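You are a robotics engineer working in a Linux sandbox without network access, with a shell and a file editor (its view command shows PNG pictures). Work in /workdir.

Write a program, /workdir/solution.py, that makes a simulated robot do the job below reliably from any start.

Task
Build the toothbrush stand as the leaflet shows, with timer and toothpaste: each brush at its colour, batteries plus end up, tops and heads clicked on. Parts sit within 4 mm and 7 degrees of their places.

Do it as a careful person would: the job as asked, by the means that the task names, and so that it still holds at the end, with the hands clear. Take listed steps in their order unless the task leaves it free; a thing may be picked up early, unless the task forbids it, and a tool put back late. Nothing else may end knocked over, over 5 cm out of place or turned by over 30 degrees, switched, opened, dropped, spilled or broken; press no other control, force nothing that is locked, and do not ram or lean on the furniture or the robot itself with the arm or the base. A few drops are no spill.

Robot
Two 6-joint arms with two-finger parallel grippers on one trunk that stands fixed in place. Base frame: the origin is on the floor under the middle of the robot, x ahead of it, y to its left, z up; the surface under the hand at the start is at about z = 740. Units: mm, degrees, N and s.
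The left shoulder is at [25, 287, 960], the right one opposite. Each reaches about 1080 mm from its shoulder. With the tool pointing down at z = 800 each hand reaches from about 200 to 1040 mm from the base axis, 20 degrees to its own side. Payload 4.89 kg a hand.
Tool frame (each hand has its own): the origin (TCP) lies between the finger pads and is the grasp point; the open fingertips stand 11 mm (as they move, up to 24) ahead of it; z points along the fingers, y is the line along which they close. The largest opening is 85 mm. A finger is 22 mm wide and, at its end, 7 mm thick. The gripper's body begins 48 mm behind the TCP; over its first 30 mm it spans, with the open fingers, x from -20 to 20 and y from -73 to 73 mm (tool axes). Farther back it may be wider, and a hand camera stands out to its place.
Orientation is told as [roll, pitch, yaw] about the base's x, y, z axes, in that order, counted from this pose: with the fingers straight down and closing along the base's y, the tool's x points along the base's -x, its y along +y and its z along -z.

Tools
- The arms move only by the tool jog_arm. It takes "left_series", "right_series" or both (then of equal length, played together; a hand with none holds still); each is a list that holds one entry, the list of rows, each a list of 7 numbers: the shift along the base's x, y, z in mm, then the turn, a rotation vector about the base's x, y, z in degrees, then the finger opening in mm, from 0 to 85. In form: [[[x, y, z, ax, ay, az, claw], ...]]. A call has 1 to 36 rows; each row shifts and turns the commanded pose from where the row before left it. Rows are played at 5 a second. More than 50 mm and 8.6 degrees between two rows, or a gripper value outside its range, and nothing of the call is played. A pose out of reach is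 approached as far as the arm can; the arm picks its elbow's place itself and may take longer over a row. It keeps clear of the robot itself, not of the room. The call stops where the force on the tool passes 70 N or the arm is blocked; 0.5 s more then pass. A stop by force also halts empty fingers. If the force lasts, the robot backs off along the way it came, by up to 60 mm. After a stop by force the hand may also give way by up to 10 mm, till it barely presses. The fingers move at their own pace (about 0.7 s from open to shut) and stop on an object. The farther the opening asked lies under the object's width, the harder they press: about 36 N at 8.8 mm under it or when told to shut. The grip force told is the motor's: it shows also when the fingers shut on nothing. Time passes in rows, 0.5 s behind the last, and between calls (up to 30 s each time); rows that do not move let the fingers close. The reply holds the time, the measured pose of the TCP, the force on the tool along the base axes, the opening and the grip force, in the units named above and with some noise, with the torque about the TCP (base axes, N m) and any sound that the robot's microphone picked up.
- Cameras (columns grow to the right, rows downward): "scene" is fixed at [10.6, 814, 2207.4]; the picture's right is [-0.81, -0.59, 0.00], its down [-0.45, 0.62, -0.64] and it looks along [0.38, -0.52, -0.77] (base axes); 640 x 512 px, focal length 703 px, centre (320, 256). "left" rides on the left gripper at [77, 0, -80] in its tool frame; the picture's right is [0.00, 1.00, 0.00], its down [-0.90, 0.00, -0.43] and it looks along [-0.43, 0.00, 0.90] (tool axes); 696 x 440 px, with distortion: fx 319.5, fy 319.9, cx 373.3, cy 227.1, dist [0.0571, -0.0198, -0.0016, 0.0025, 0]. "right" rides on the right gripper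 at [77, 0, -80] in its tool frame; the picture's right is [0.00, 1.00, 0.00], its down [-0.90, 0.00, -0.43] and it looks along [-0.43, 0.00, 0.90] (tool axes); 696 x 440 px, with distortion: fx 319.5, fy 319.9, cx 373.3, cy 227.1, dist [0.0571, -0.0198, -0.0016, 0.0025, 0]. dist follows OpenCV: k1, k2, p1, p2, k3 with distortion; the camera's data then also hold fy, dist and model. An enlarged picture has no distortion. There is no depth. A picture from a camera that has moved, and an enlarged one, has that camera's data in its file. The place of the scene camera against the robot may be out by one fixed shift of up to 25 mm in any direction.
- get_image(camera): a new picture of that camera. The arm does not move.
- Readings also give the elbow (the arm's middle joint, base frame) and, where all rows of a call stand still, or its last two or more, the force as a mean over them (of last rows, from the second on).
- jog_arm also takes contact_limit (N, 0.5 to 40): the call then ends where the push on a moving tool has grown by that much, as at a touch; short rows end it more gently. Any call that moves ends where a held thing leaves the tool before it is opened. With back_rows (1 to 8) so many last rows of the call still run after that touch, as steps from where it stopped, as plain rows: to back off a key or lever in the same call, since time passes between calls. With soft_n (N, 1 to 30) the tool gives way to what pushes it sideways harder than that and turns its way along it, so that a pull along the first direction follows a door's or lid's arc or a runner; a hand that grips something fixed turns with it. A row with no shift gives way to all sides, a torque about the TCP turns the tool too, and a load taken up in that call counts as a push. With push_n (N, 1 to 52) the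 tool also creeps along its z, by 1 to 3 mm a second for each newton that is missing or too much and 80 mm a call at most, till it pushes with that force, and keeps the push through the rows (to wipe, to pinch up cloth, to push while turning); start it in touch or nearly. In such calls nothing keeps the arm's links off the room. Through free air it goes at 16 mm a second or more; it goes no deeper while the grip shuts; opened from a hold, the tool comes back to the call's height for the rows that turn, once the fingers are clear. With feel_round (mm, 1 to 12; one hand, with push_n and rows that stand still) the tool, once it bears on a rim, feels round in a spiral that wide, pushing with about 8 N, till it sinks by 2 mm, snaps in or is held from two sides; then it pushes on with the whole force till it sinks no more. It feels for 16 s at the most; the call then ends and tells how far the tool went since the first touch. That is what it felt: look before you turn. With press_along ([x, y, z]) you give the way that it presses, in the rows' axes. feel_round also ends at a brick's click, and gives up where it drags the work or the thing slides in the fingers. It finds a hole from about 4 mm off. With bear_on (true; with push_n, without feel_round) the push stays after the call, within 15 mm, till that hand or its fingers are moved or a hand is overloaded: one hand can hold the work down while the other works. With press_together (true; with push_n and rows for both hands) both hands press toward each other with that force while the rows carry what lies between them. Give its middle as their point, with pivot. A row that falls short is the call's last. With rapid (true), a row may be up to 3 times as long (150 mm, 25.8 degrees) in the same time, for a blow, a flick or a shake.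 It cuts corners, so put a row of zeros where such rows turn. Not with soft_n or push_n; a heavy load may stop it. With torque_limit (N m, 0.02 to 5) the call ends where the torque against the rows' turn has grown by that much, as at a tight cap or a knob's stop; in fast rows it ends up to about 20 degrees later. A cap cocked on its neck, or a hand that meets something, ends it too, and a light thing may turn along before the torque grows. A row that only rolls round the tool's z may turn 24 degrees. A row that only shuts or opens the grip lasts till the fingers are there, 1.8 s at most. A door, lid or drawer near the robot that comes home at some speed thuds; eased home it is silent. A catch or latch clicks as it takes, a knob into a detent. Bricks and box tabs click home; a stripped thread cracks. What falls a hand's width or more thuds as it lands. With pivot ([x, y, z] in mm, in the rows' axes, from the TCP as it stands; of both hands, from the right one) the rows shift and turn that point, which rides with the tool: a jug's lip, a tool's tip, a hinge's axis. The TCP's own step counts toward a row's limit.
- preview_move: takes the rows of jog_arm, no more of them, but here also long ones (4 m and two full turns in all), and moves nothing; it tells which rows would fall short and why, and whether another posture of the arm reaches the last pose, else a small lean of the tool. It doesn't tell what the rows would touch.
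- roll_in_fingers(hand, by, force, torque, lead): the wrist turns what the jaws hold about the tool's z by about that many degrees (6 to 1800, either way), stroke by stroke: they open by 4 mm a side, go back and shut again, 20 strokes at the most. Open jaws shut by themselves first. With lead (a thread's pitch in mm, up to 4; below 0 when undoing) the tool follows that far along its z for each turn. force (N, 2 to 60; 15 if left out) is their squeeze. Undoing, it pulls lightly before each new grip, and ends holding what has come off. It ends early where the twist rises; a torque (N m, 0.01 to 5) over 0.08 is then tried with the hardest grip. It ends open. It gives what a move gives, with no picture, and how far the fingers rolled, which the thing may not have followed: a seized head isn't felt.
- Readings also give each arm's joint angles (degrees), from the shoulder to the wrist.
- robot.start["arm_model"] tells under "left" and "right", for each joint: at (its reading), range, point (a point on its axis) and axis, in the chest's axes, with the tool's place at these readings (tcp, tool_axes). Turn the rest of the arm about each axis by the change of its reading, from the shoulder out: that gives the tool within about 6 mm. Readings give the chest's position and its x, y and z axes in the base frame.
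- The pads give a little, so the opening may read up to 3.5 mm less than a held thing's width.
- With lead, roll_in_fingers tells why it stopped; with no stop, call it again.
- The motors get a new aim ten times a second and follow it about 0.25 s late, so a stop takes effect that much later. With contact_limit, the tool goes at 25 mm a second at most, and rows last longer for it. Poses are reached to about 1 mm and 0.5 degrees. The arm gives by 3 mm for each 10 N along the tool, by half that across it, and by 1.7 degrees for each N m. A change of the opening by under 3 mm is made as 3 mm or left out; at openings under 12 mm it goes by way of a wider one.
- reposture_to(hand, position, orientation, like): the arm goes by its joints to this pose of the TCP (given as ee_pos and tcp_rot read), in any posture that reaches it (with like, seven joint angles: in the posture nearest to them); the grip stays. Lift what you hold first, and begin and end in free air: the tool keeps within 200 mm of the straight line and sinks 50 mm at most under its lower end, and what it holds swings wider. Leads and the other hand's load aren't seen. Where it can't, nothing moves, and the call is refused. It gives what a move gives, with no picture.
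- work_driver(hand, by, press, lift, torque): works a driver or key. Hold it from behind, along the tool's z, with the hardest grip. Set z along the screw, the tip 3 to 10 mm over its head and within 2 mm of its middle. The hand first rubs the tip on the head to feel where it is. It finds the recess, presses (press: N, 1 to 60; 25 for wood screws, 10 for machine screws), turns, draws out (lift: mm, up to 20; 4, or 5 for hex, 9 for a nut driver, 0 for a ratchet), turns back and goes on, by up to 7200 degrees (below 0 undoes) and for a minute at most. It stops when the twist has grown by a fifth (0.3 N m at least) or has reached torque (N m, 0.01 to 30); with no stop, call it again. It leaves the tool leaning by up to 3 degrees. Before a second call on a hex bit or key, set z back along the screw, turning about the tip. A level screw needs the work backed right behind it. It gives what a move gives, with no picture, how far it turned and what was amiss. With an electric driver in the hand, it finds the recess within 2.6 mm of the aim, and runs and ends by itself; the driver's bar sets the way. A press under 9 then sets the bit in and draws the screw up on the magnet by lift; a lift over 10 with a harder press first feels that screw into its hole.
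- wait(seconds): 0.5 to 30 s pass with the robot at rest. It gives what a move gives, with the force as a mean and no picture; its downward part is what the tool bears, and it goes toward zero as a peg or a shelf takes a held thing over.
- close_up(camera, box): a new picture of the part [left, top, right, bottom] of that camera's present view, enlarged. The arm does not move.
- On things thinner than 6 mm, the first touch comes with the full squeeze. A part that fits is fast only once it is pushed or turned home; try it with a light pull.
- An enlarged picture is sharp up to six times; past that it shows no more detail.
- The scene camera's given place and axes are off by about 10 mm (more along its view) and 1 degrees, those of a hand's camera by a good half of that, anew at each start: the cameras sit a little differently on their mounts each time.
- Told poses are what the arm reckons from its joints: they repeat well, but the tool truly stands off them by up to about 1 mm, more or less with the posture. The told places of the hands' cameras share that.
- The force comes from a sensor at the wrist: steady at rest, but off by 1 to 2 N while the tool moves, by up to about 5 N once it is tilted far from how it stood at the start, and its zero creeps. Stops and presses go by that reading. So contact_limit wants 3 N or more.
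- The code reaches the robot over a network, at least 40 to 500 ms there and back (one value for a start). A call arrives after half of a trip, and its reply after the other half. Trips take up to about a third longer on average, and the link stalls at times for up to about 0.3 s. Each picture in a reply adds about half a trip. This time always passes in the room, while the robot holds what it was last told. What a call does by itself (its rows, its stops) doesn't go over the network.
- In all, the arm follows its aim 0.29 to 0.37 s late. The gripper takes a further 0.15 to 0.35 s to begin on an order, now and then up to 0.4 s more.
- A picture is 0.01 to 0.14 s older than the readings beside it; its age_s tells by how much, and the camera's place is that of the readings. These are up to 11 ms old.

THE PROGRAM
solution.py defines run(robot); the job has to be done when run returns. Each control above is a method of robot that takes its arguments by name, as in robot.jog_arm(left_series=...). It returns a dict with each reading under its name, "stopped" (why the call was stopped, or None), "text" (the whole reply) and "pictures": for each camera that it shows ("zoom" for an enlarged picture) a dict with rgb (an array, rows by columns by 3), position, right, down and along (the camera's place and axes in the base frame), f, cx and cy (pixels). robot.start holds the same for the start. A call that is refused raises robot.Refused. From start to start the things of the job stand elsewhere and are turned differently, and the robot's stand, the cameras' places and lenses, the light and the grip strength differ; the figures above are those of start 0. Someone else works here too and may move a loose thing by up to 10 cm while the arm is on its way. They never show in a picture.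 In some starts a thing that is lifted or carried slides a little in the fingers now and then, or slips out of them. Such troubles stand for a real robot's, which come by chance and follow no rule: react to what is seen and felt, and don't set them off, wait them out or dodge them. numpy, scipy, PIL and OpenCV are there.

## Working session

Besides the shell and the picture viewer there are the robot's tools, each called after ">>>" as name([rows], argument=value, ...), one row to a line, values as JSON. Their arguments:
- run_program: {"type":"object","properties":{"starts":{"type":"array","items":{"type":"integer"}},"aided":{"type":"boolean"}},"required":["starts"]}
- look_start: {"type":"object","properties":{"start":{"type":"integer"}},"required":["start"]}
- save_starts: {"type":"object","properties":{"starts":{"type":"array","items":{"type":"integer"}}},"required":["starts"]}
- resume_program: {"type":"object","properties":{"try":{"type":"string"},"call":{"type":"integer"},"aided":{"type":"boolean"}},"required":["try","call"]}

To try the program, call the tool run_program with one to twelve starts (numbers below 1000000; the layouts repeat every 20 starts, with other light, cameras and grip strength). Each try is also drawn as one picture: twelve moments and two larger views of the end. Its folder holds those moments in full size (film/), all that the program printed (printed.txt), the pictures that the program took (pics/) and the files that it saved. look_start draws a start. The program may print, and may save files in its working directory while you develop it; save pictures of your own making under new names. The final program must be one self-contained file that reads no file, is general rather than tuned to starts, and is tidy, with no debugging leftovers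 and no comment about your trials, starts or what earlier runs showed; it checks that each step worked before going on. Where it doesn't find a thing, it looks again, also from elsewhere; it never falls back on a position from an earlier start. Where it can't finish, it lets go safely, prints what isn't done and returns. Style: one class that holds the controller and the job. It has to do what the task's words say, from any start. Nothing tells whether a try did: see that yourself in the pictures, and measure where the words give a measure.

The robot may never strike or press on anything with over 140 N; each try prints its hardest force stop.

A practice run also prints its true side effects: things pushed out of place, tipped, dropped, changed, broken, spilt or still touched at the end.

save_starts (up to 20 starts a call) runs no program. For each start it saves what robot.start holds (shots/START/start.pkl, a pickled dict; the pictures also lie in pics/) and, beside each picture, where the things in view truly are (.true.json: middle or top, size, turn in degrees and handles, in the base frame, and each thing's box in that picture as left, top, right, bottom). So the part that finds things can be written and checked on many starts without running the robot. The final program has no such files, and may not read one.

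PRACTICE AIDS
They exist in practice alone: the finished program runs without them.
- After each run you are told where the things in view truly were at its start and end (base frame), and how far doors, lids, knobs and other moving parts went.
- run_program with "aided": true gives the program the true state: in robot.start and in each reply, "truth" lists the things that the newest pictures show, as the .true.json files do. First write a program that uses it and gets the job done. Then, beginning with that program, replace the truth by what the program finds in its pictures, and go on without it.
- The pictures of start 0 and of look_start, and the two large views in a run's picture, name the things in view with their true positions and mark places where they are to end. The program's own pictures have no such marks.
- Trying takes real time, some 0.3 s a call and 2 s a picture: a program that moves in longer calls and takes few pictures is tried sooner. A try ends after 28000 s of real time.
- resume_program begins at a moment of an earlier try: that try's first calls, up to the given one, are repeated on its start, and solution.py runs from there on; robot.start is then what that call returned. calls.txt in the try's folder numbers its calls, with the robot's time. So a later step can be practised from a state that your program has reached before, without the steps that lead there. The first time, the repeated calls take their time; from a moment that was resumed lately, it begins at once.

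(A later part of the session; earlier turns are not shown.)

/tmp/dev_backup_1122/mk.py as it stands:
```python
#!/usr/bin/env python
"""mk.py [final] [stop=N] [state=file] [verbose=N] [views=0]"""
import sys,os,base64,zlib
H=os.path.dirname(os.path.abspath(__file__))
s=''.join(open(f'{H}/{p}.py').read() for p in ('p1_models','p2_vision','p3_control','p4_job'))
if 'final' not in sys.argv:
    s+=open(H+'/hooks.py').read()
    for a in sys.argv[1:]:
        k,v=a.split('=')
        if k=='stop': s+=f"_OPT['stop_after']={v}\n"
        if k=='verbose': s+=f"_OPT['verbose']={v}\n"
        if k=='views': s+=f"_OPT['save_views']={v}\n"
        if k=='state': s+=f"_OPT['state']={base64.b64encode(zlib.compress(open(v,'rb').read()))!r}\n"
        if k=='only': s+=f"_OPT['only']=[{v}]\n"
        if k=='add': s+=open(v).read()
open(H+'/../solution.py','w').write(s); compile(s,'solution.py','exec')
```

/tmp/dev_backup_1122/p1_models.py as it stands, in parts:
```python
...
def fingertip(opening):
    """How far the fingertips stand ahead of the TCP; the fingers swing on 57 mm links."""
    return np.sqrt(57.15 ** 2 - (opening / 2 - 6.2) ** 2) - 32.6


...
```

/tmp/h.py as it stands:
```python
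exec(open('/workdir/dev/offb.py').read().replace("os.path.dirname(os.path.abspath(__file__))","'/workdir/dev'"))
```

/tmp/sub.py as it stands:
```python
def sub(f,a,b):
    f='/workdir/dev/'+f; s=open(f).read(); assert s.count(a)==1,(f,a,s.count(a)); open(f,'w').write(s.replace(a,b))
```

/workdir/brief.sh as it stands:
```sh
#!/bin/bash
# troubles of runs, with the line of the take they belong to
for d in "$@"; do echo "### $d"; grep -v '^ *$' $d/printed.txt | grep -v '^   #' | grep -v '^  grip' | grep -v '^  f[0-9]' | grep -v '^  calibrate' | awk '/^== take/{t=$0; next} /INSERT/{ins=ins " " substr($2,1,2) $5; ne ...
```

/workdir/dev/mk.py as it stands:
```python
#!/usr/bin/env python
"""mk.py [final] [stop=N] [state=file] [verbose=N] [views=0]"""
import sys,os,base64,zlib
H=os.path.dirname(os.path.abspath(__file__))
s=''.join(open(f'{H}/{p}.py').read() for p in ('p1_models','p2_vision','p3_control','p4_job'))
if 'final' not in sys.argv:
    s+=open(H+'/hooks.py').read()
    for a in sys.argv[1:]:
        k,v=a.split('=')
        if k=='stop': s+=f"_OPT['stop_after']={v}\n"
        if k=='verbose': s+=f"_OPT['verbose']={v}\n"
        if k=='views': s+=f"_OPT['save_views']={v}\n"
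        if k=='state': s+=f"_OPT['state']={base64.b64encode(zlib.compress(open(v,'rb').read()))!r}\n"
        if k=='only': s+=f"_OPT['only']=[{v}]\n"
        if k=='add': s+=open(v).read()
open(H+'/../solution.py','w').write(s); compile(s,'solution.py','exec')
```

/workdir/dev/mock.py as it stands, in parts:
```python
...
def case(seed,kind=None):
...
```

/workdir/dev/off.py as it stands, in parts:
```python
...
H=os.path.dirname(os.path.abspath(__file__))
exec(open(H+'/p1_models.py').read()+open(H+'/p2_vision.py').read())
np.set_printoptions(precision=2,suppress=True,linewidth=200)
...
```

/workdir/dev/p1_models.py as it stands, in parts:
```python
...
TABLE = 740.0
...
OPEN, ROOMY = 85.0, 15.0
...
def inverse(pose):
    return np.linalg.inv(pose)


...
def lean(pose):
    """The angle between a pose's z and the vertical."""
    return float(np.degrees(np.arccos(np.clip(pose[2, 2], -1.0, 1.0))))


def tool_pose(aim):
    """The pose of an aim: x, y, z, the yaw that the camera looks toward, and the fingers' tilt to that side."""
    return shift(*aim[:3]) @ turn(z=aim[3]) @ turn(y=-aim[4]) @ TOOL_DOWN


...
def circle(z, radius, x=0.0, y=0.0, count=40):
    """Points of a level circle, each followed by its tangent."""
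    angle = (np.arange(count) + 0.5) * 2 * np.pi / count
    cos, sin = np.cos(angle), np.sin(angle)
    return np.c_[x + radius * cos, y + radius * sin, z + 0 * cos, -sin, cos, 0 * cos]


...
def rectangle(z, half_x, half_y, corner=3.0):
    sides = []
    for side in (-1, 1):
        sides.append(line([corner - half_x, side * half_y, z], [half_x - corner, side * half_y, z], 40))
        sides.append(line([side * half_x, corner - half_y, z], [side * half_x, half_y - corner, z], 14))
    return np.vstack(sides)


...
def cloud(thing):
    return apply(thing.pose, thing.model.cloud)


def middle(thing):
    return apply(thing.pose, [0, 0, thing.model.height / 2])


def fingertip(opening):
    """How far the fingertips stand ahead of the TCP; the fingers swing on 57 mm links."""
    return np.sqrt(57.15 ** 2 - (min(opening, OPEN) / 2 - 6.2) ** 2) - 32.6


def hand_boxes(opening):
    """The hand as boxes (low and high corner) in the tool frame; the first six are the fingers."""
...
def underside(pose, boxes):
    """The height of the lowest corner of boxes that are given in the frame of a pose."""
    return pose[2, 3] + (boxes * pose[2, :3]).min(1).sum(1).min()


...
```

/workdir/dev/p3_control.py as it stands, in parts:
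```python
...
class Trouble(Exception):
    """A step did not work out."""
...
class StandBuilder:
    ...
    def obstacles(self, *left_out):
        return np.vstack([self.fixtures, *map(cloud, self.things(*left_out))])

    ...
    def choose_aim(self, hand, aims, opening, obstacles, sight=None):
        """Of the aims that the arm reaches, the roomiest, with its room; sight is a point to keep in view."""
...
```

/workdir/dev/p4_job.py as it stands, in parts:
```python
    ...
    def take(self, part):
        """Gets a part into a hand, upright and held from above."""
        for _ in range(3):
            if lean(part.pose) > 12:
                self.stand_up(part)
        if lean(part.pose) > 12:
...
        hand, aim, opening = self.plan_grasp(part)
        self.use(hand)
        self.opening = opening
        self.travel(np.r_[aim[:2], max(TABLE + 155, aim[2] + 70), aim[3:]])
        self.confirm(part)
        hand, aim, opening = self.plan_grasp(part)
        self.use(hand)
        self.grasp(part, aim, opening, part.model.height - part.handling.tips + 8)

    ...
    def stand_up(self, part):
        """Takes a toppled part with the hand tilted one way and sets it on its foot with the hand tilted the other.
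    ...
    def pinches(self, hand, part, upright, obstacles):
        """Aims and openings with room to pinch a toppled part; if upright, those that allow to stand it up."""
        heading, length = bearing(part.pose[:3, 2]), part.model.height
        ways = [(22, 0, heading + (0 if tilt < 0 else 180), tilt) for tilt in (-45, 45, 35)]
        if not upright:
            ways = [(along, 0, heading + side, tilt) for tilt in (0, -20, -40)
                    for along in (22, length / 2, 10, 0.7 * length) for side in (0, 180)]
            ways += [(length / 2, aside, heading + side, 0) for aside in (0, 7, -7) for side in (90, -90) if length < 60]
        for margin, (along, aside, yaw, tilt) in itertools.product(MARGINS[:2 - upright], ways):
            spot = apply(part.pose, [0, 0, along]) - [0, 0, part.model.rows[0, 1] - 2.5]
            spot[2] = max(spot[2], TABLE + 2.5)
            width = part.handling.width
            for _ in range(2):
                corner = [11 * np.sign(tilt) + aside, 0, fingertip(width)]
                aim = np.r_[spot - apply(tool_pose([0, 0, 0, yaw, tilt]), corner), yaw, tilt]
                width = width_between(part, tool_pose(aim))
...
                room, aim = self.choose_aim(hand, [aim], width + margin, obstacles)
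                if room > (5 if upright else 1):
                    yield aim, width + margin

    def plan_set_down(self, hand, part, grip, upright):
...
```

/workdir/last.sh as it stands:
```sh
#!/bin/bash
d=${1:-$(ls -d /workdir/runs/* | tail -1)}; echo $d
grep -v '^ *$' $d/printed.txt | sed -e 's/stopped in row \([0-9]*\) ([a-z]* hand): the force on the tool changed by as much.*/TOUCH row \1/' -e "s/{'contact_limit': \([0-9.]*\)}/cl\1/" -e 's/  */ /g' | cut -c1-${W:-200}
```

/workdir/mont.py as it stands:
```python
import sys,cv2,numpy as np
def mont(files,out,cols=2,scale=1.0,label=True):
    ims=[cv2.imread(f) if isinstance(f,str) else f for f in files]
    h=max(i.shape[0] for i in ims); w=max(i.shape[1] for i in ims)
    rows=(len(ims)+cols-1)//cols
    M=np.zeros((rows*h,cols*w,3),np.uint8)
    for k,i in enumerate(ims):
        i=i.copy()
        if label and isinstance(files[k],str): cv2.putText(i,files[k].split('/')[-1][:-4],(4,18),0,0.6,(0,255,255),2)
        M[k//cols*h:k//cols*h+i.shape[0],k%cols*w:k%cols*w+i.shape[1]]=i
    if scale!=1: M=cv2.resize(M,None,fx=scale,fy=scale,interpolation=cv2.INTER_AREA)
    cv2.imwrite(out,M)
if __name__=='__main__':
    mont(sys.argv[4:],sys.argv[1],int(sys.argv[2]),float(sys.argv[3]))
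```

```bash
cd /workdir/dev; grep -n "measure_lying\|has_other_colour" p*.py | cut -c1-100; python - <<'EOF'
exec(open('/tmp/sub.py').read())
sub('p1_models.py',"(opening / 2 - 6.2) ** 2)","(min(opening, OPEN) / 2 - 6.2) ** 2)")
sub('p4_job.py','''        for _ in range(3):
            if lean(part.pose) > 12:
                self.stand_up(part)
''','''        for _ in range(3):
            if lean(part.pose) > 12:
                self.stand_up(part)
        if lean(part.pose) > 12:
            raise Trouble("it could not be stood up")
''')
sub('p4_job.py','''            room, aim = self.choose_aim(hand, [aim], width + margin, obstacles)
            if room > (5 if upright else 1):
                yield aim, width + margin
''','''            standing = inverse(part.pose) @ tool_pose(aim)
            if width + margin < OPEN and (not upright or underside(standing, hand_boxes(width + margin)[6:]) > 8):
                room, aim = self.choose_aim(hand, [aim], width + margin, obstacles)
                if room > (5 if upright else 1):
                    yield aim, width + margin
''')
EOF
python mock.py 64,101; (timeout 540 python mock.py 200 110 > /tmp/ma.txt 2>&1 &) ; timeout 540 python mock.py 400 110 > /tmp/mb.txt 2>&1; sleep 5; cat /tmp/ma.txt /tmp/mb.txt | wc -l;  cat /tmp/ma.txt /tmp/mb.txt | grep -E 'FAIL|\{|Error|Warn' | cut -c1-220
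```

```text
p2_vision.py:216:def measure_lying(views, part, others):
p2_vision.py:229:def has_other_colour(view, part):
p4_job.py:183:        if measure_lying(views, part, self.things(part)) < FOUND:
p4_job.py:310:        if part.colour in COLOURS and has_other_colour(view, moved(part, self.tool() @
OK 64 115 paste [ 541. -164.] L gap 30 r0 r45 r0   2s
OK 101 110 paste [ 384. -300.] L gap 109 r0 r45 r0   2s
214
FAIL 205 117 battery [871. -54.] L gap 100  {'there is no room to take it': 10}  2s
OK 219 t19 top [793.  83.] L gap 26 l35 l0 r0 {'the hand cannot get to its place with this grip': 1}  6s
FAIL 226 125 barrel [820.  35.] L gap 20 l35 {'there is no room to take it': 10}  17s
FAIL 233 104 top [ 338. -427.] L gap 12  {'there is no room to take it': 10}  4s
FAIL 256 114 head [ 859. -142.] L gap 28  {'there is no room to take it': 10}  2s
FAIL 267 117 paste [ 560. -211.] L gap 3  {'there is no room to take it': 10}  5s
OK 273 t19 battery [815. 211.] L gap 82 l0 l35 l0 r0 {'the hand cannot get to its place with this grip': 1}  7s
FAIL 279 117 liner [ 890. -240.] U gap 37  {'there is no room to take it': 10}  0s
OK 283 t19 battery [758.   7.] L gap 33 l0 l-45 l0 r0 {'the hand cannot get to its place with this grip': 1}  7s
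FAIL 303 114 top [ 858. -253.] L gap 15  {'there is no room to take it': 10}  2s
FAIL 411 rt6 battery [676.  75.] L gap 5  {'there is no room to take it': 10}  4s
FAIL 417 t19 head [ 937. -296.] L gap 26  {'there is no room to take it': 10}  3s
FAIL 440 t19 barrel [981.  33.] L gap 79  {'there is no room to take it': 10}  3s
OK 467 t19 barrel [720.  50.] L gap 10 l0 l35 l0 r0 {'the hand cannot get to its place with this grip': 1}  7s
FAIL 492 128 head [ 857. -149.] L gap 64  {'there is no room to take it': 10}  2s
FAIL 498 115 battery [876.  74.] L gap 29  {'there is no room to take it': 10}  2s
```

```bash
cd /workdir/dev; cat > /tmp/t16.py <<'EOF'
import sys
__name__='m'
exec(open('/workdir/dev/mock.py').read())
ims=[]
for seed in map(int,sys.argv[1].split(',')):
    b,part,f=case(seed); im=np.full((400,400,3),255,np.uint8); c=middle(part)
    P=lambda p:(int(200-(p[1]-c[1])*.9),int(200-(p[0]-c[0])*.9))
    cv2.polylines(im,[np.array([P(p) for p in b.table_outline[:,0]])],True,(0,150,0))
    for p in sorted(b.obstacles(part),key=lambda p:p[2]):
        h=min((p[2]-TABLE)/150,1); cv2.circle(im,P(p),1,(int(200*(1-h)+55*h),int(170*(1-h)),int(100*(1-h))),-1)
    for p in cloud(part): cv2.circle(im,P(p),1,(0,0,255),-1)
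    cv2.putText(im,f'{seed} {part.kind}',(5,20),0,.6,(0,0,0),2); cv2.rectangle(im,(0,0),(399,399),0); ims.append(im)
while len(ims)%4: ims.append(ims[0]*0)
cv2.imwrite('/tmp/m.jpg',np.vstack([np.hstack(ims[i:i+4]) for i in range(0,len(ims),4)]))
EOF
python /tmp/t16.py 205,226,233,256,267,303,411,492,498,78,88,112
```

```text
(no output)
```

View /tmp/m.jpg

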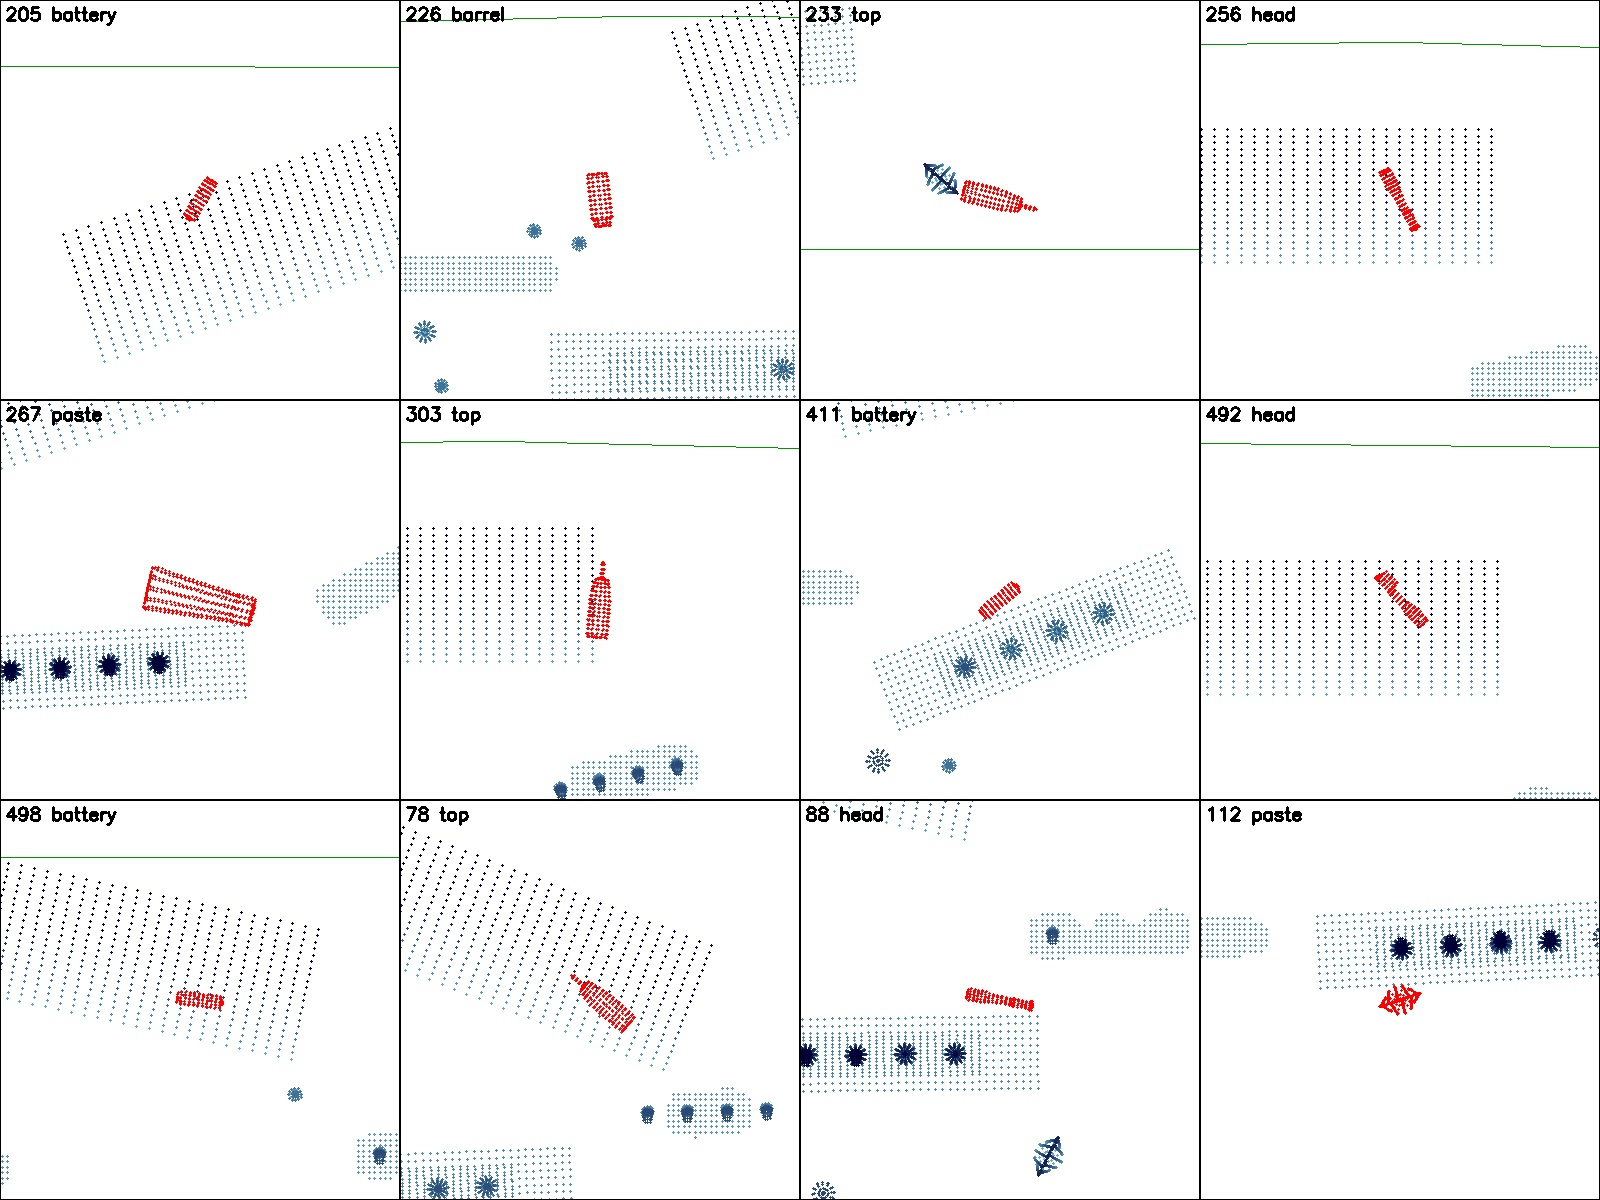

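```bash
cd /workdir/dev; df -h /workdir | tail -1; du -sh ../runs; python mk.py
```

```text
/dev/vda        252G  8.1G   74G  10% /
6.5G	../runs
```

>>> run_program(starts=[149,151,153,156,159,145], aided=true)

```text
start 149: the program ran to its end; ended at 1059 s after 553 calls; force stops 0; side effects: none; picture: runs/035_start149/film.png
truly, at the start (base frame, mm): stone stand middle [543.0, -5.0, 753.0], turned -90.0 degrees; white liner middle [425.0, -81.0, 756.0], turned -69.0 degrees; red brush barrel middle [687.0, 175.0, 769.0], turned -66.0 degrees; brush battery middle [552.0, 234.0, 765.0], turned 136.0 degrees; yellow brush barrel middle [514.0, 311.0, 769.0], turned -27.0 degrees; brush battery middle [691.0, -8.0, 765.0], turned 59.0 degrees; green brush barrel middle [449.0, 206.0, 769.0], turned -114.0 degrees; brush battery middle [614.0, 75.0, 765.0], turned -4.0 degrees; blue brush barrel middle [533.0, 453.0, 769.0], turned -12.0 degrees; brush battery middle [762.0, 353.0, 765.0], turned 127.0 degrees; sand timer middle [367.0, 236.0, 782.0], turned 177.0 degrees; mint toothpaste middle [394.0, -347.0, 800.0], turned 171.0 degrees; red motor top middle [595.0, -316.0, 751.0], turned -106.0 degrees; red brush head middle [660.0, -418.0, 789.0], turned -89.0 degrees; yellow motor top middle [464.0, -493.0, 751.0], turned -40.0 degrees; yellow brush head middle [659.0, -374.0, 789.0], turned -89.0 degrees
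truly, at the end (base frame, mm): stone stand middle [543.0, -5.0, 753.0], turned -90.0 degrees; white liner middle [543.0, -5.0, 762.0], turned 90.0 degrees; red brush barrel middle [543.0, 78.0, 779.0], turned -64.0 degrees; brush battery middle [543.0, -88.0, 795.0], turned 135.0 degrees; yellow brush barrel middle [544.0, 23.0, 779.0], turned -72.0 degrees; brush battery middle [543.0, 78.0, 795.0], turned 60.0 degrees; green brush barrel middle [544.0, -33.0, 779.0], turned -71.0 degrees; brush battery middle [544.0, 22.0, 795.0], turned 18.0 degrees; blue brush barrel middle [543.0, -88.0, 779.0], turned 36.0 degrees; brush battery middle [543.0, -33.0, 795.0], turned 132.0 degrees; sand timer middle [544.0, 138.0, 788.0], turned 116.0 degrees; mint toothpaste middle [543.0, -148.0, 806.0], turned -90.0 degrees; red motor top middle [543.0, 78.0, 842.0], turned -90.0 degrees; red brush head middle [541.0, 78.0, 902.0], turned -90.0 degrees; yellow motor top middle [544.0, 23.0, 842.0], turned -163.0 degrees; yellow brush head middle [541.0, 23.0, 902.0], turned -90.0 degrees

start 151: the program ran to its end; ended at 1159 s after 575 calls; force stops 0; side effects: none; picture: runs/035_start151/film.png
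truly, at the start (base frame, mm): stone stand middle [632.0, -98.0, 753.0], turned -92.0 degrees; white liner middle [748.0, 45.0, 756.0], turned 92.0 degrees; red brush barrel middle [886.0, 402.0, 769.0], turned 98.0 degrees; brush battery middle [604.0, 167.0, 765.0], turned -134.0 degrees; yellow brush barrel middle [525.0, 17.0, 769.0], turned 95.0 degrees; brush battery middle [825.0, 51.0, 765.0], turned 161.0 degrees; green brush barrel middle [518.0, 263.0, 769.0], turned 25.0 degrees; brush battery middle [642.0, 311.0, 765.0], turned 155.0 degrees; blue brush barrel middle [512.0, 449.0, 769.0], turned -107.0 degrees; brush battery middle [831.0, 1.0, 765.0], turned -81.0 degrees; sand timer middle [518.0, 178.0, 782.0], turned -141.0 degrees; mint toothpaste middle [536.0, -243.0, 800.0], turned -121.0 degrees; red motor top middle [504.0, -379.0, 751.0], turned -167.0 degrees; red brush head middle [754.0, -473.0, 789.0], turned -95.0 degrees; yellow motor top middle [660.0, -494.0, 751.0], turned -108.0 degrees; yellow brush head middle [758.0, -429.0, 789.0], turned -95.0 degrees
truly, at the end (base frame, mm): stone stand middle [632.0, -98.0, 753.0], turned -92.0 degrees; white liner middle [632.0, -99.0, 762.0], turned 88.0 degrees; red brush barrel middle [635.0, -16.0, 779.0], turned 95.0 degrees; brush battery middle [633.0, -71.0, 795.0], turned -148.0 degrees; yellow brush barrel middle [633.0, -71.0, 779.0], turned 141.0 degrees; green brush barrel middle [631.0, -127.0, 779.0], turned 66.0 degrees; brush battery middle [629.0, -181.0, 795.0], turned 162.0 degrees; blue brush barrel middle [629.0, -181.0, 779.0], turned -62.0 degrees; brush battery middle [631.0, -127.0, 795.0], turned -73.0 degrees; sand timer middle [638.0, 45.0, 788.0],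 turned 157.0 degrees; mint toothpaste middle [627.0, -242.0, 806.0], turned -92.0 degrees; red motor top middle [635.0, -16.0, 842.0], turned 13.0 degrees; red brush head middle [632.0, -16.0, 902.0], turned -92.0 degrees; yellow motor top middle [633.0, -71.0, 842.0], turned -108.0 degrees; yellow brush head middle [631.0, -71.0, 902.0], turned -92.0 degrees; green motor top middle [631.0, -127.0, 842.0], turned -100.0 degrees

start 153: the program ran to its end; ended at 1138 s after 589 calls; force stops 0; side effects: none; picture: runs/035_start153/film.png
truly, at the start (base frame, mm): stone stand middle [467.0, -24.0, 753.0], turned -88.0 degrees; white liner middle [366.0, -35.0, 756.0], turned -96.0 degrees; red brush barrel middle [369.0, 113.0, 769.0], turned -38.0 degrees; brush battery middle [525.0, 198.0, 765.0], turned -40.0 degrees; yellow brush barrel middle [310.0, 164.0, 769.0], turned 10.0 degrees; brush battery middle [362.0, 153.0, 765.0], turned -85.0 degrees; green brush barrel middle [417.0, 331.0, 769.0], turned 140.0 degrees; brush battery middle [428.0, 243.0, 765.0], turned 21.0 degrees; blue brush barrel middle [590.0, 16.0, 769.0], turned 68.0 degrees; brush battery middle [466.0, 413.0, 765.0], turned 3.0 degrees; sand timer middle [306.0, 22.0, 782.0], turned 95.0 degrees; mint toothpaste middle [412.0, -249.0, 800.0], turned 31.0 degrees; red motor top middle [522.0, -389.0, 751.0], turned 177.0 degrees; red brush head middle [626.0, -454.0, 789.0], turned -87.0 degrees; yellow motor top middle [462.0, -546.0, 751.0], turned 67.0 degrees; yellow brush head middle [624.0, -410.0, 789.0], turned -87.0 degrees
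truly, at the end (base frame, mm): stone stand middle [467.0, -24.0, 753.0], turned -88.0 degrees; white liner middle [466.0, -24.0, 762.0], turned -88.0 degrees; red brush barrel middle [464.0, 58.0, 779.0], turned -111.0 degrees; brush battery middle [466.0, 3.0, 795.0], turned -42.0 degrees; yellow brush barrel middle [466.0, 3.0, 779.0], turned -32.0 degrees; green brush barrel middle [468.0, -52.0, 779.0], turned 99.0 degrees; brush battery middle [464.0, 58.0, 795.0], turned 10.0 degrees; blue brush barrel middle [469.0, -107.0, 779.0], turned 23.0 degrees; brush battery middle [469.0, -107.0, 795.0], turned 8.0 degrees; sand timer middle [463.0, 119.0, 788.0], turned 38.0 degrees; mint toothpaste middle [471.0, -168.0, 806.0], turned 90.0 degrees; red motor top middle [464.0, 58.0, 842.0], turned -104.0 degrees; red brush head middle [462.0, 58.0, 902.0], turned -88.0 degrees; yellow motor top middle [466.0, 3.0, 842.0], turned -97.0 degrees; yellow brush head middle [463.0, 3.0, 902.0], turned -88.0 degrees; green motor top middle [468.0, -52.0, 842.0], turned -42.0 degrees

start 156: the program ran to its end; ended at 377 s after 210 calls; force stops 0; side effects: none; picture: runs/035_start156/film.png
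truly, at the start (base frame, mm): stone stand middle [687.0, -28.0, 753.0], turned -71.0 degrees; white liner middle [511.0, -121.0, 756.0], turned 82.0 degrees; red brush barrel middle [560.0, 90.0, 769.0], turned 69.0 degrees; brush battery middle [621.0, 452.0, 765.0], turned 141.0 degrees; yellow brush barrel middle [847.0, 146.0, 769.0], turned 157.0 degrees; brush battery middle [629.0, 331.0, 765.0], turned -57.0 degrees; green brush barrel middle [823.0, 345.0, 769.0], turned -79.0 degrees; brush battery middle [846.0, 17.0, 765.0], turned 123.0 degrees; blue brush barrel middle [592.0, 258.0, 769.0], turned -153.0 degrees; brush battery middle [888.0, 53.0, 765.0], turned 88.0 degrees; sand timer middle [496.0, 78.0, 782.0], turned -161.0 degrees; mint toothpaste middle [478.0, -283.0, 800.0], turned 173.0 degrees; red motor top middle [611.0, -346.0, 751.0], turned -58.0 degrees; red brush head middle [709.0, -459.0, 789.0], turned -123.0 degrees; yellow motor top middle [616.0, -496.0, 751.0], turned 3.0 degrees; yellow brush head middle [733.0, -422.0, 789.0], turned -123.0 degrees
truly, at the end (base frame, mm): stone stand middle [687.0, -28.0, 753.0], turned -71.0 degrees; white liner middle [687.0, -28.0, 762.0], turned 109.0 degrees; red brush barrel middle [661.0, 49.0, 779.0], turned 103.0 degrees; brush battery middle [621.0, 452.0, 765.0], turned 141.0 degrees; yellow brush barrel middle [678.0, -2.0, 779.0], turned 131.0 degrees; brush battery middle [629.0, 331.0, 765.0], turned -57.0 degrees; green brush barrel middle [696.0, -54.0, 779.0], turned -98.0 degrees; brush battery middle [661.0, 49.0, 795.0], turned 132.0 degrees; blue brush barrel middle [714.0, -106.0, 779.0], turned -170.0 degrees; brush battery middle [888.0, 53.0, 765.0],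 turned 88.0 degrees; sand timer middle [496.0, 78.0, 782.0], turned -161.0 degrees; mint toothpaste middle [478.0, -283.0, 800.0], turned 173.0 degrees; red motor top middle [611.0, -346.0, 751.0], turned -58.0 degrees; red brush head middle [709.0, -459.0, 789.0], turned -123.0 degrees; yellow motor top middle [616.0, -496.0, 751.0], turned 3.0 degrees; yellow brush head middle [733.0, -422.0, 789.0], turned -123.0 degrees

start 159: the program ran to its end; ended at 1134 s after 614 calls; force stops 0; side effects: none; picture: runs/035_start159/film.png
truly, at the start (base frame, mm): stone stand middle [680.0, -149.0, 753.0], turned 93.0 degrees; white liner middle [505.0, -210.0, 756.0], turned 102.0 degrees; red brush barrel middle [502.0, -61.0, 769.0], turned 149.0 degrees; brush battery middle [699.0, 341.0, 765.0], turned -96.0 degrees; yellow brush barrel middle [579.0, 137.0, 769.0], turned 155.0 degrees; brush battery middle [585.0, 221.0, 765.0], turned -146.0 degrees; green brush barrel middle [816.0, -146.0, 769.0], turned -84.0 degrees; brush battery middle [759.0, 103.0, 765.0], turned -113.0 degrees; blue brush barrel middle [779.0, -100.0, 769.0], turned -163.0 degrees; brush battery middle [581.0, 75.0, 765.0], turned -82.0 degrees; sand timer middle [519.0, 19.0, 782.0], turned -78.0 degrees; mint toothpaste middle [434.0, -421.0, 800.0], turned 3.0 degrees; red motor top middle [604.0, -479.0, 751.0], turned -159.0 degrees; red brush head middle [750.0, -556.0, 789.0], turned -103.0 degrees; yellow motor top middle [514.0, -562.0, 751.0], turned 11.0 degrees; yellow brush head middle [760.0, -513.0, 789.0], turned -103.0 degrees
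truly, at the end (base frame, mm): stone stand middle [680.0, -149.0, 753.0], turned 93.0 degrees; white liner middle [680.0, -149.0, 762.0], turned 93.0 degrees; red brush barrel middle [684.0, -232.0, 779.0], turned 150.0 degrees; brush battery middle [683.0, -232.0, 795.0], turned -98.0 degrees; yellow brush barrel middle [681.0, -177.0, 779.0], turned 113.0 degrees; brush battery middle [679.0, -122.0, 795.0], turned -136.0 degrees; green brush barrel middle [679.0, -122.0, 779.0], turned -123.0 degrees; brush battery middle [682.0, -177.0, 795.0], turned -98.0 degrees; blue brush barrel middle [676.0, -67.0, 779.0], turned 159.0 degrees; brush battery middle [676.0, -67.0, 795.0], turned -72.0 degrees; sand timer middle [519.0, 19.0, 782.0], turned -78.0 degrees; mint toothpaste middle [434.0, -421.0, 800.0], turned 3.0 degrees; red motor top middle [683.0, -232.0, 842.0], turned 56.0 degrees; red brush head middle [750.0, -556.0, 789.0], turned -103.0 degrees; yellow motor top middle [681.0, -177.0, 842.0], turned -132.0 degrees; yellow brush head middle [760.0, -513.0, 789.0], turned -103.0 degrees

start 145: the program ran to its end; ended at 1281 s after 643 calls; force stops 0; side effects: none; picture: runs/035_start145/film.png
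truly, at the start (base frame, mm): stone stand middle [633.0, -86.0, 753.0], turned 91.0 degrees; white liner middle [518.0, -219.0, 756.0], turned -96.0 degrees; red brush barrel middle [789.0, 18.0, 769.0], turned -46.0 degrees; brush battery middle [785.0, 108.0, 765.0], turned 152.0 degrees; yellow brush barrel middle [848.0, 20.0, 769.0], turned -143.0 degrees; brush battery middle [771.0, 58.0, 765.0], turned 94.0 degrees; green brush barrel middle [515.0, 144.0, 769.0], turned 173.0 degrees; brush battery middle [613.0, 211.0, 765.0], turned 160.0 degrees; blue brush barrel middle [673.0, 229.0, 769.0], turned -136.0 degrees; brush battery middle [488.0, -64.0, 765.0], turned 61.0 degrees; sand timer middle [559.0, 149.0, 782.0], turned -172.0 degrees; mint toothpaste middle [508.0, -390.0, 800.0], turned 97.0 degrees; red motor top middle [641.0, -481.0, 751.0], turned -62.0 degrees; red brush head middle [718.0, -483.0, 789.0], turned -121.0 degrees; yellow motor top middle [587.0, -582.0, 751.0], turned -101.0 degrees; yellow brush head middle [741.0, -445.0, 789.0], turned -121.0 degrees
truly, at the end (base frame, mm): stone stand middle [633.0, -86.0, 753.0], turned 91.0 degrees; white liner middle [633.0, -86.0, 762.0], turned -89.0 degrees; red brush barrel middle [634.0, -169.0, 779.0], turned -178.0 degrees; brush battery middle [632.0, -58.0, 795.0], turned 155.0 degrees; yellow brush barrel middle [634.0, -113.0, 779.0], turned 172.0 degrees; brush battery middle [634.0, -169.0, 795.0], turned 74.0 degrees; green brush barrel middle [632.0, -58.0, 779.0], turned 128.0 degrees; brush battery middle [634.0, -113.0, 795.0], turned 168.0 degrees; blue brush barrel middle [632.0, -3.0, 779.0], turned -179.0 degrees; brush battery middle [631.0, -3.0,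 795.0], turned 63.0 degrees; sand timer middle [635.0, -230.0, 788.0], turned -51.0 degrees; mint toothpaste middle [631.0, 56.0, 806.0], turned 92.0 degrees; red motor top middle [634.0, -169.0, 842.0], turned 58.0 degrees; red brush head middle [636.0, -169.0, 902.0], turned 91.0 degrees; yellow motor top middle [634.0, -113.0, 842.0], turned -135.0 degrees; yellow brush head middle [636.0, -113.0, 902.0], turned 91.0 degrees
```

```bash
cd /workdir; W=170 ./brief.sh runs/035_* | cut -c1-170 | awk '{if($0!=p)print; p=$0}' | head -90
```

```text
### runs/035_start145
== take top red call 237 t 429.2 wall 463
  both ways 3 score 0.88  [0.0, 0.0, 0.0]
  both ways 3 score 0.92  [0.0, 0.0, 0.0]
== take top yellow call 300 t 567.4 wall 658
  both ways 3 score 0.84  [0.0, 0.0, 0.0]
== take top green call 341 t 653.4 wall 788
  both ways 3 score 0.86  [0.0, 0.0, 0.0]
the green top: it is no longer there
  found top gre 683,-365L
== take top green call 363 t 688.6 wall 828
  both ways 3 score 0.87  [0.0, 0.0, 0.0]
  both ways 3 score 0.88  [0.0, 0.0, 0.0]
== take top blue call 425 t 818.4 wall 1002
  both ways 3 score 0.87  [0.0, 0.0, 0.0]
the blue top: it did not go in
the blue top: it met the rim
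  found top blu 751,-3
== take paste teal call 611 t 1205.9 wall 1538
The stand is complete.
wall 1611 
INS li0.1 ba-0.0 ba0.3 ba0.2 ba0.4 ba0.1 ba-0.0 ba0.1 ba-0.5 to-6.0 to-6.0 to-5.9 to-5.4 he0.0 he0.2 he0.2 he0.7 ti-1.2 pa1.3
### runs/035_start149
== take top red call 245 t 435.5 wall 470
  both ways 3 score 0.90  [0.0, 0.0, 0.0]
  both ways 3 score 0.82  [0.0, 0.0, 0.0]
== take top yellow call 306 t 576.0 wall 654
  both ways 3 score 0.87  [0.0, 0.0, 0.0]
== take top green call 346 t 658.5 wall 779
  both ways 3 score 0.86  [0.0, 0.0, 0.0]
== take top blue call 386 t 733.3 wall 892
  both ways 3 score 0.88  [0.0, 0.0, 0.0]
== take paste teal call 524 t 999.0 wall 1302
The stand is complete.
wall 1360 
INS li1.1 ba0.3 ba0.2 ba0.3 ba0.4 ba-0.3 ba0.1 ba-0.2 ba0.4 to-5.4 to-5.4 to-4.4 to-5.5 he0.3 he0.7 he0.3 he0.5 ti0.5 pa0.8
### runs/035_start151
== take top red call 238 t 456.7 wall 514
  both ways 3 score 0.78  [0.0, 0.0, 0.0]
== take top yellow call 280 t 544.6 wall 641
  both ways 3 score 0.87  [0.0, 0.0, 0.0]
the yellow top: it is no longer there
  found top yel 634,-563L
== take top yellow call 302 t 590.6 wall 691
  both ways 3 score 0.87  [0.0, 0.0, 0.0]
== take top green call 343 t 678.8 wall 820
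  both ways 3 score 0.88  [0.0, 0.0, 0.0]
  both ways 2 score 0.87  [0.0, 0.0]
== take top blue call 398 t 800.4 wall 989
  both ways 3 score 0.87  [0.0, 0.0, 0.0]
== take paste teal call 542 t 1086.2 wall 1427
The stand is complete.
wall 1498 
INS li-0.3 ba-1.7 ba-1.3 ba-1.4 ba-1.2 ba0.4 ba-0.1 ba0.6 ba-0.1 to-6.9 to-7.1 to-6.3 to-7.1 he-1.4 he-1.4 he-1.5 he-1.8 ti-1.6 pa-0.8
### runs/035_start153
== take top red call 248 t 447.1 wall 483
  both ways 3 score 0.85  [0.0, 0.0, 0.0]
== take top yellow call 289 t 535.6 wall 610
  both ways 3 score 0.90  [0.0, 0.0, 0.0]
== take top green call 328 t 616.4 wall 728
  both ways 3 score 0.83  [0.0, 0.0, 0.0]
== take top blue call 372 t 704.5 wall 854
  both ways 3 score 0.87  [0.0, 0.0, 0.0]
  both ways 3 score 0.90  [0.0, 0.0, 0.0]
the blue top: it slipped out of the fingers
  found top blu 473,-511L
== take top blue call 417 t 794.5 wall 959
  both ways 3 score 0.90  [0.0, 0.0, 0.0]
== take paste teal call 557 t 1071.5 wall 1365
The stand is complete.
wall 1429 
INS li0.2 ba0.3 ba0.1 ba-1.4 ba0.5 ba-0.2 ba-0.1 ba-0.1 ba-0.4 to-5.9 to-5.3 to-5.4 to-5.7 he0.0 he0.5 he0.3 he0.4 ti0.1 pa0.9
### runs/035_start156
== take battery purple call 172 t 318.9 wall 339
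the battery of the yellow brush: there is no room to take it
  found batt pur 890,52
== take battery purple call 176 t 325.9 wall 346
the battery of the yellow brush: there is no room to take it
  found batt pur 890,53
== take battery purple call 180 t 331.3 wall 352
the battery of the yellow brush: there is no room to take it
  found batt pur 889,54
== take battery purple call 184 t 336.7 wall 358
the battery of the yellow brush: there is no room to take it
  found batt pur 889,53
== take battery purple call 188 t 342.0 wall 364
the battery of the yellow brush: there is no room to take it
  found batt pur 890,52
== take battery purple call 192 t 347.5 wall 370
the battery of the yellow brush: there is no room to take it
```

```bash
cd /workdir; W=170 ./brief.sh runs/035_start159 | cut -c1-170 | grep -v 'both ways' | head -50; W=200 ./last.sh runs/035_start145 | grep -A22 'take top blue call 425' | tail -14;  W=200 ./last.sh runs/035_start145 | grep -B8 -A8 'met the rim' | tail -14
```

```text
### runs/035_start159
== take battery purple call 151 t 270.5 wall 281
the battery of the red brush: the hand cannot get to its place with this grip
  found batt pur 792,5
== take top red call 260 t 475.3 wall 513
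the red top: it slipped out of the fingers
  found top red 628,-472L
== take top red call 286 t 522.5 wall 568
== take top yellow call 325 t 596.6 wall 667
== take top green call 364 t 674.0 wall 781
the green top: it slipped out of the fingers
  found top gre 635,-443L
== take top green call 411 t 765.0 wall 891
the green top: it slipped out of the fingers
  found top gre 631,-449L
== take top green call 436 t 809.3 wall 941
== take top blue call 475 t 885.0 wall 1055
the blue top: it does not sit in its place
  found top blu NONE
  found top blu NONE
  found top blu NONE
  found top blu NONE
Stopped: the blue top was not found
Not done: the blue top, the red head, the yellow head, the green head, the blue head, the timer, the paste
wall 1322 
INS li0.2 ba-0.2 ba0.0 ba0.1 ba-0.1 ba-0.2 ba0.2 ba0.1 ba0.4 to-1.3 to-1.0 to-2.8 to2.5
 f071_confirm_top_blue share 0.90 moved [-0. -0. 0. 0. 0. 0.] at [ 522.57 -533.35 740. ] 
 f072_grasp_top_blue share 0.90 moved [-0.02 0.08 -0.06 -0.03 0.09 0. ] at [ 522.55 -533.26 739.94] 
 #457 t878.4 r n15 d[ 0. 0. -75.06] cl8.0 -> [522.8, -533.7, 780.1] [0.2, 0.1, -0.2] F[0.3, -0.3, 1.1] o39.2/0.1 
 #458 t879.9 r n1 d[0. 0. 0.] -> [522.8, -533.7, 780.0] [0.2, 0.1, -0.2] F[0.3, -0.3, 1.0] o22.8/48.3 
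 f073_measure_grip_top_blue share 0.70 moved [ 1.14 -0.59 -0.02 0.09 -0.09 0. ] at [632.53 -4.5 857.78] 
 grip True [ 0.8 -1.52 58.52] axis [ 0.1 0.2 -57.3] x [-57.3 0.11 -0.1 ] colour 0.96
 f074_measure_both_barrel_blue share 0.94 moved [ 0.67 -1.36 -0. 0. 0. -0. ] at [632.26 -4.41 749.58] vs truth [ 0.26 -1.41 -0.42] yaw 90.7/179.0 tilt 0.0/0
 #466 t901.1 r n22 d[ 0. 0. -28.06] cl8.0 -> [632.2, -2.6, 873.9] [0.3, 0.0, 45.5] F[-0.2, -0.8, 2.5] o21.6/48.7 TOUCH row 14
 #467 t904.9 r n21 d[ 0. 0. -40.8] cl40.0 -> [637.2, 0.3, 869.7] [-0.5, -1.2, 45.5] F[0.3, -0.2, 4.0] o21.6/48.9 TOUCH row 16
the blue top: it did not go in
 f075_measure_grip_top_blue share 0.61 moved [-3.12 3.56 0.05 0.79 0.8 0. ] at [628.4 -0.49 856.73] 
 grip True [ 5.51 -1.15 58.5 ] axis [ 0.1 0.2 -57.3] x [-57.3 0.12 -0.1 ] colour 0.66
 f076_measure_both_barrel_blue share 0.82 moved [ 0.53 0.21 0. 0. 0. -0. ] at [632.78 -4.2 749.58] vs truth [ 0.78 -1.2 -0.42] yaw 90.7/178.0 tilt 0.0/0
 #475 t920.2 r n22 d[ 0. 0. -28.07] cl8.0 -> [638.0, -7.9, 883.0] [0.1, 0.2, -44.4] F[0.0, 0.0, 1.9] o21.6/48.7 TOUCH row 6
the blue top: it did not go in
 f075_measure_grip_top_blue share 0.61 moved [-3.12 3.56 0.05 0.79 0.8 0. ] at [628.4 -0.49 856.73] 
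 grip True [ 5.51 -1.15 58.5 ] axis [ 0.1 0.2 -57.3] x [-57.3 0.12 -0.1 ] colour 0.66
 f076_measure_both_barrel_blue share 0.82 moved [ 0.53 0.21 0. 0. 0. -0. ] at [632.78 -4.2 749.58] vs truth [ 0.78 -1.2 -0.42] yaw 90.7/178.0 tilt 0.0/0
 #475 t920.2 r n22 d[ 0. 0. -28.07] cl8.0 -> [638.0, -7.9, 883.0] [0.1, 0.2, -44.4] F[0.0, 0.0, 1.9] o21.6/48.7 TOUCH row 6
the blue top: it met the rim
 f077_measure_grip_top_blue share 0.48 moved [ 0.07 -0.02 0.13 0.02 0.49 0. ] at [757.17 -3.63 789.63] 
 grip True [ 7.99 -1.28 56.47] axis [ -3.97 0.28 -57.16] x [-57.16 0.11 3.97] colour 0.73
 #481 t930.8 r n16 d[ 0. 0. -23.29] cl4.0 -> [758.5, -2.6, 803.9] [0.5, -4.0, 0.6] F[0.2, -0.9, 1.1] o21.6/48.2 TOUCH row 5
 #482 t932.1 r n1 d[0. 0. 0.] -> [758.5, -2.6, 804.0] [0.5, -4.0, 0.6] F[0.3, -0.9, 0.4] o39.2/0.1 
 found top blu 751,-3
== take top blue call 490 t 952.1 wall 1196
 f078_confirm_top_blue share 0.92 moved [-0. 0. -0. 0. 0. -0.] at [750.6 -2.63 740.2 ] 
 f079_grasp_top_blue share 0.89 moved [-0.13 0.23 -0.16 0.06 0.14 -0. ] at [750.47 -2.41 740.04] 
```

```bash
cd /workdir; W=210 ./last.sh runs/035_start159 | grep -A32 'take top blue call 475' | tail -22; W=210 ./last.sh runs/035_start159 | grep -B3 'INSERT top' | grep -v both | head -12; ls runs/035_start159/f*top_blue*.jpg
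```

```text
 #495 t923.6 r n1 d[0. 0. 0.] -> [645.5, -652.4, 770.5] [0.1, -46.0, -0.2] F[1.9, 0.8, 0.0] o39.2/0.1 
 f076_confirm_top_blue share 0.88 moved [ 0. 0. 0. -0. 0. -0.] at [ 662.44 -652.83 740. ] 
 f077_grasp_top_blue share 0.92 moved [-0.21 -0.02 -0.08 -0. 0.14 -0. ] at [ 662.22 -652.85 739.92] 
 #503 t936.7 r n15 d[ 0. 0. -75.09] cl8.0 -> [662.0, -652.9, 779.8] [-0.3, 0.2, 0.2] F[1.0, 0.2, 0.6] o39.2/0.1 
 #504 t938.2 r n1 d[0. 0. 0.] -> [661.9, -653.0, 779.8] [0.2, 0.0, 0.2] F[0.8, 0.0, 0.8] o22.8/42.6 
 f078_measure_grip_top_blue share 1.00 moved [-0.02 -0.86 0.27 1.2 0.39 0.01] at [675.62 -66.61 858.57] 
 grip True [-1.35 -0.26 39.53] axis [ -0. 0.2 -57.3] x [-57.3 -0.15 0. ] colour 0.84
 f079_measure_both_barrel_blue share 0.92 moved [ 0.16 -0.77 0. 0. -0. -0. ] at [675.81 -67.09 750.03] vs truth [-0.19 -0.09 0.03] yaw 92.8/155.0 tilt 0.0/0
 #510 t957.5 r n22 d[ 0. 0. -27.92] cl8.0 -> [675.8, -65.1, 847.9] [0.0, -0.1, -71.9] F[0.9, 0.1, 2.3] o22.8/42.9 TOUCH row 20
 #511 t961.1 r n17 d[ 0. 0. -33.35] cl40.0 -> [677.1, -63.0, 842.1] [0.5, -0.1, -71.8] F[-0.1, 0.2, 4.0] o22.8/42.8 TOUCH row 15
 INSERT top blue left 2.5 False
 #512 t962.4 r n1 d[0. 0. 0.] -> [677.2, -63.0, 841.3] [0.5, -0.1, -71.8] F[0.5, 0.0, 0.9] o33.2/0.0 
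 #515 t971.7 r n15 d[ 0. 0. -30.73] cl4.0 -> [676.8, -67.1, 882.6] [0.0, 0.1, -12.1] F[0.7, 0.1, 1.0] o6.4/0.0 
the blue top: it does not sit in its place
 f080_is_in_place_top_blue share 0.36 moved [ 0.05 -0.06 -0. -0. -0. 0. ] at [675.86 -67.16 800.03] 
 found top blu NONE
 found top blu NONE
 found top blu NONE
 found top blu NONE
Stopped: the blue top was not found
Not done: the blue top, the red head, the yellow head, the green head, the blue head, the timer, the paste
wall 1322 
 #320 t589.3 r n22 d[ 0. 0. -27.96] cl8.0 -> [684.5, -231.6, 841.3] [0.1, 0.2, 17.7] F[0.4, 0.4, 2.2] o22.8/42.9 TOUCH row 22
 #321 t592.7 r n14 d[ 0. 0. -26.16] cl40.0 -> [685.6, -230.9, 838.8] [-0.1, -0.7, 17.7] F[1.1, 0.5, 3.0] o22.8/42.7 heard: snap TOUCH row 14
 INSERT top red left -1.3 True
--
 #359 t667.0 r n22 d[ 0. 0. -27.86] cl8.0 -> [682.1, -176.0, 841.7] [0.1, -0.1, 47.8] F[0.4, 0.1, 1.7] o22.8/42.9 TOUCH row 22
 #360 t670.2 r n14 d[ 0. 0. -26.12] cl40.0 -> [683.0, -176.0, 839.6] [-0.3, -0.8, 47.8] F[0.9, 1.0, 3.1] o22.8/42.6 heard: snap TOUCH row 13
 INSERT top yellow left -1.0 True
--
 #470 t877.8 r n22 d[ 0. 0. -27.94] cl8.0 -> [679.3, -122.0, 841.6] [-0.1, -0.3, 47.9] F[0.6, -0.1, 1.8] o22.8/42.2 TOUCH row 22
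 #471 t881.0 r n14 d[ 0. 0. -26.3] cl40.0 -> [679.9, -122.0, 837.5] [-0.1, -0.5, 48.0] F[0.5, 0.6, -0.6] o22.4/42.3 heard: snap TOUCH row 13
 INSERT top green left -2.8 True
--
runs/035_start159/f074_grasp_top_blue.jpg
runs/035_start159/f075_measure_grip_top_blue.jpg
runs/035_start159/f076_confirm_top_blue.jpg
runs/035_start159/f077_grasp_top_blue.jpg
runs/035_start159/f078_measure_grip_top_blue.jpg
runs/035_start159/f080_is_in_place_top_blue.jpg
```

```bash
cd /workdir; ls runs/035_start159/pics | grep png | awk -F_ '$1>=508 && $1<=535' | tr '\n' ' '; python mont.py /tmp/m.jpg 3 0.8 runs/035_start159/f078*.jpg runs/035_start159/f080*.jpg $(ls runs/035_start159/pics/*zoom.png | awk -F/ '{split($4,a,"_"); if (a[1]>=520 && a[1]<=534) print}' | head -4); grep -E '^ *(51[0-9]) ' runs/035_start159/calls.txt | cut -c1-200
```

```text
510_zoom.png 513_zoom.png 518_zoom.png 526_zoom.png 529_zoom.png 532_zoom.png 535_zoom.png 510 957.5 s jog_arm
511 961.1 s jog_arm
512 962.4 s jog_arm
513 964.0 s jog_arm
514 968.0 s jog_arm
515 971.7 s jog_arm
516 973.0 s jog_arm
517 974.4 s jog_arm
518 979.2 s jog_arm
519 984.6 s jog_arm
```

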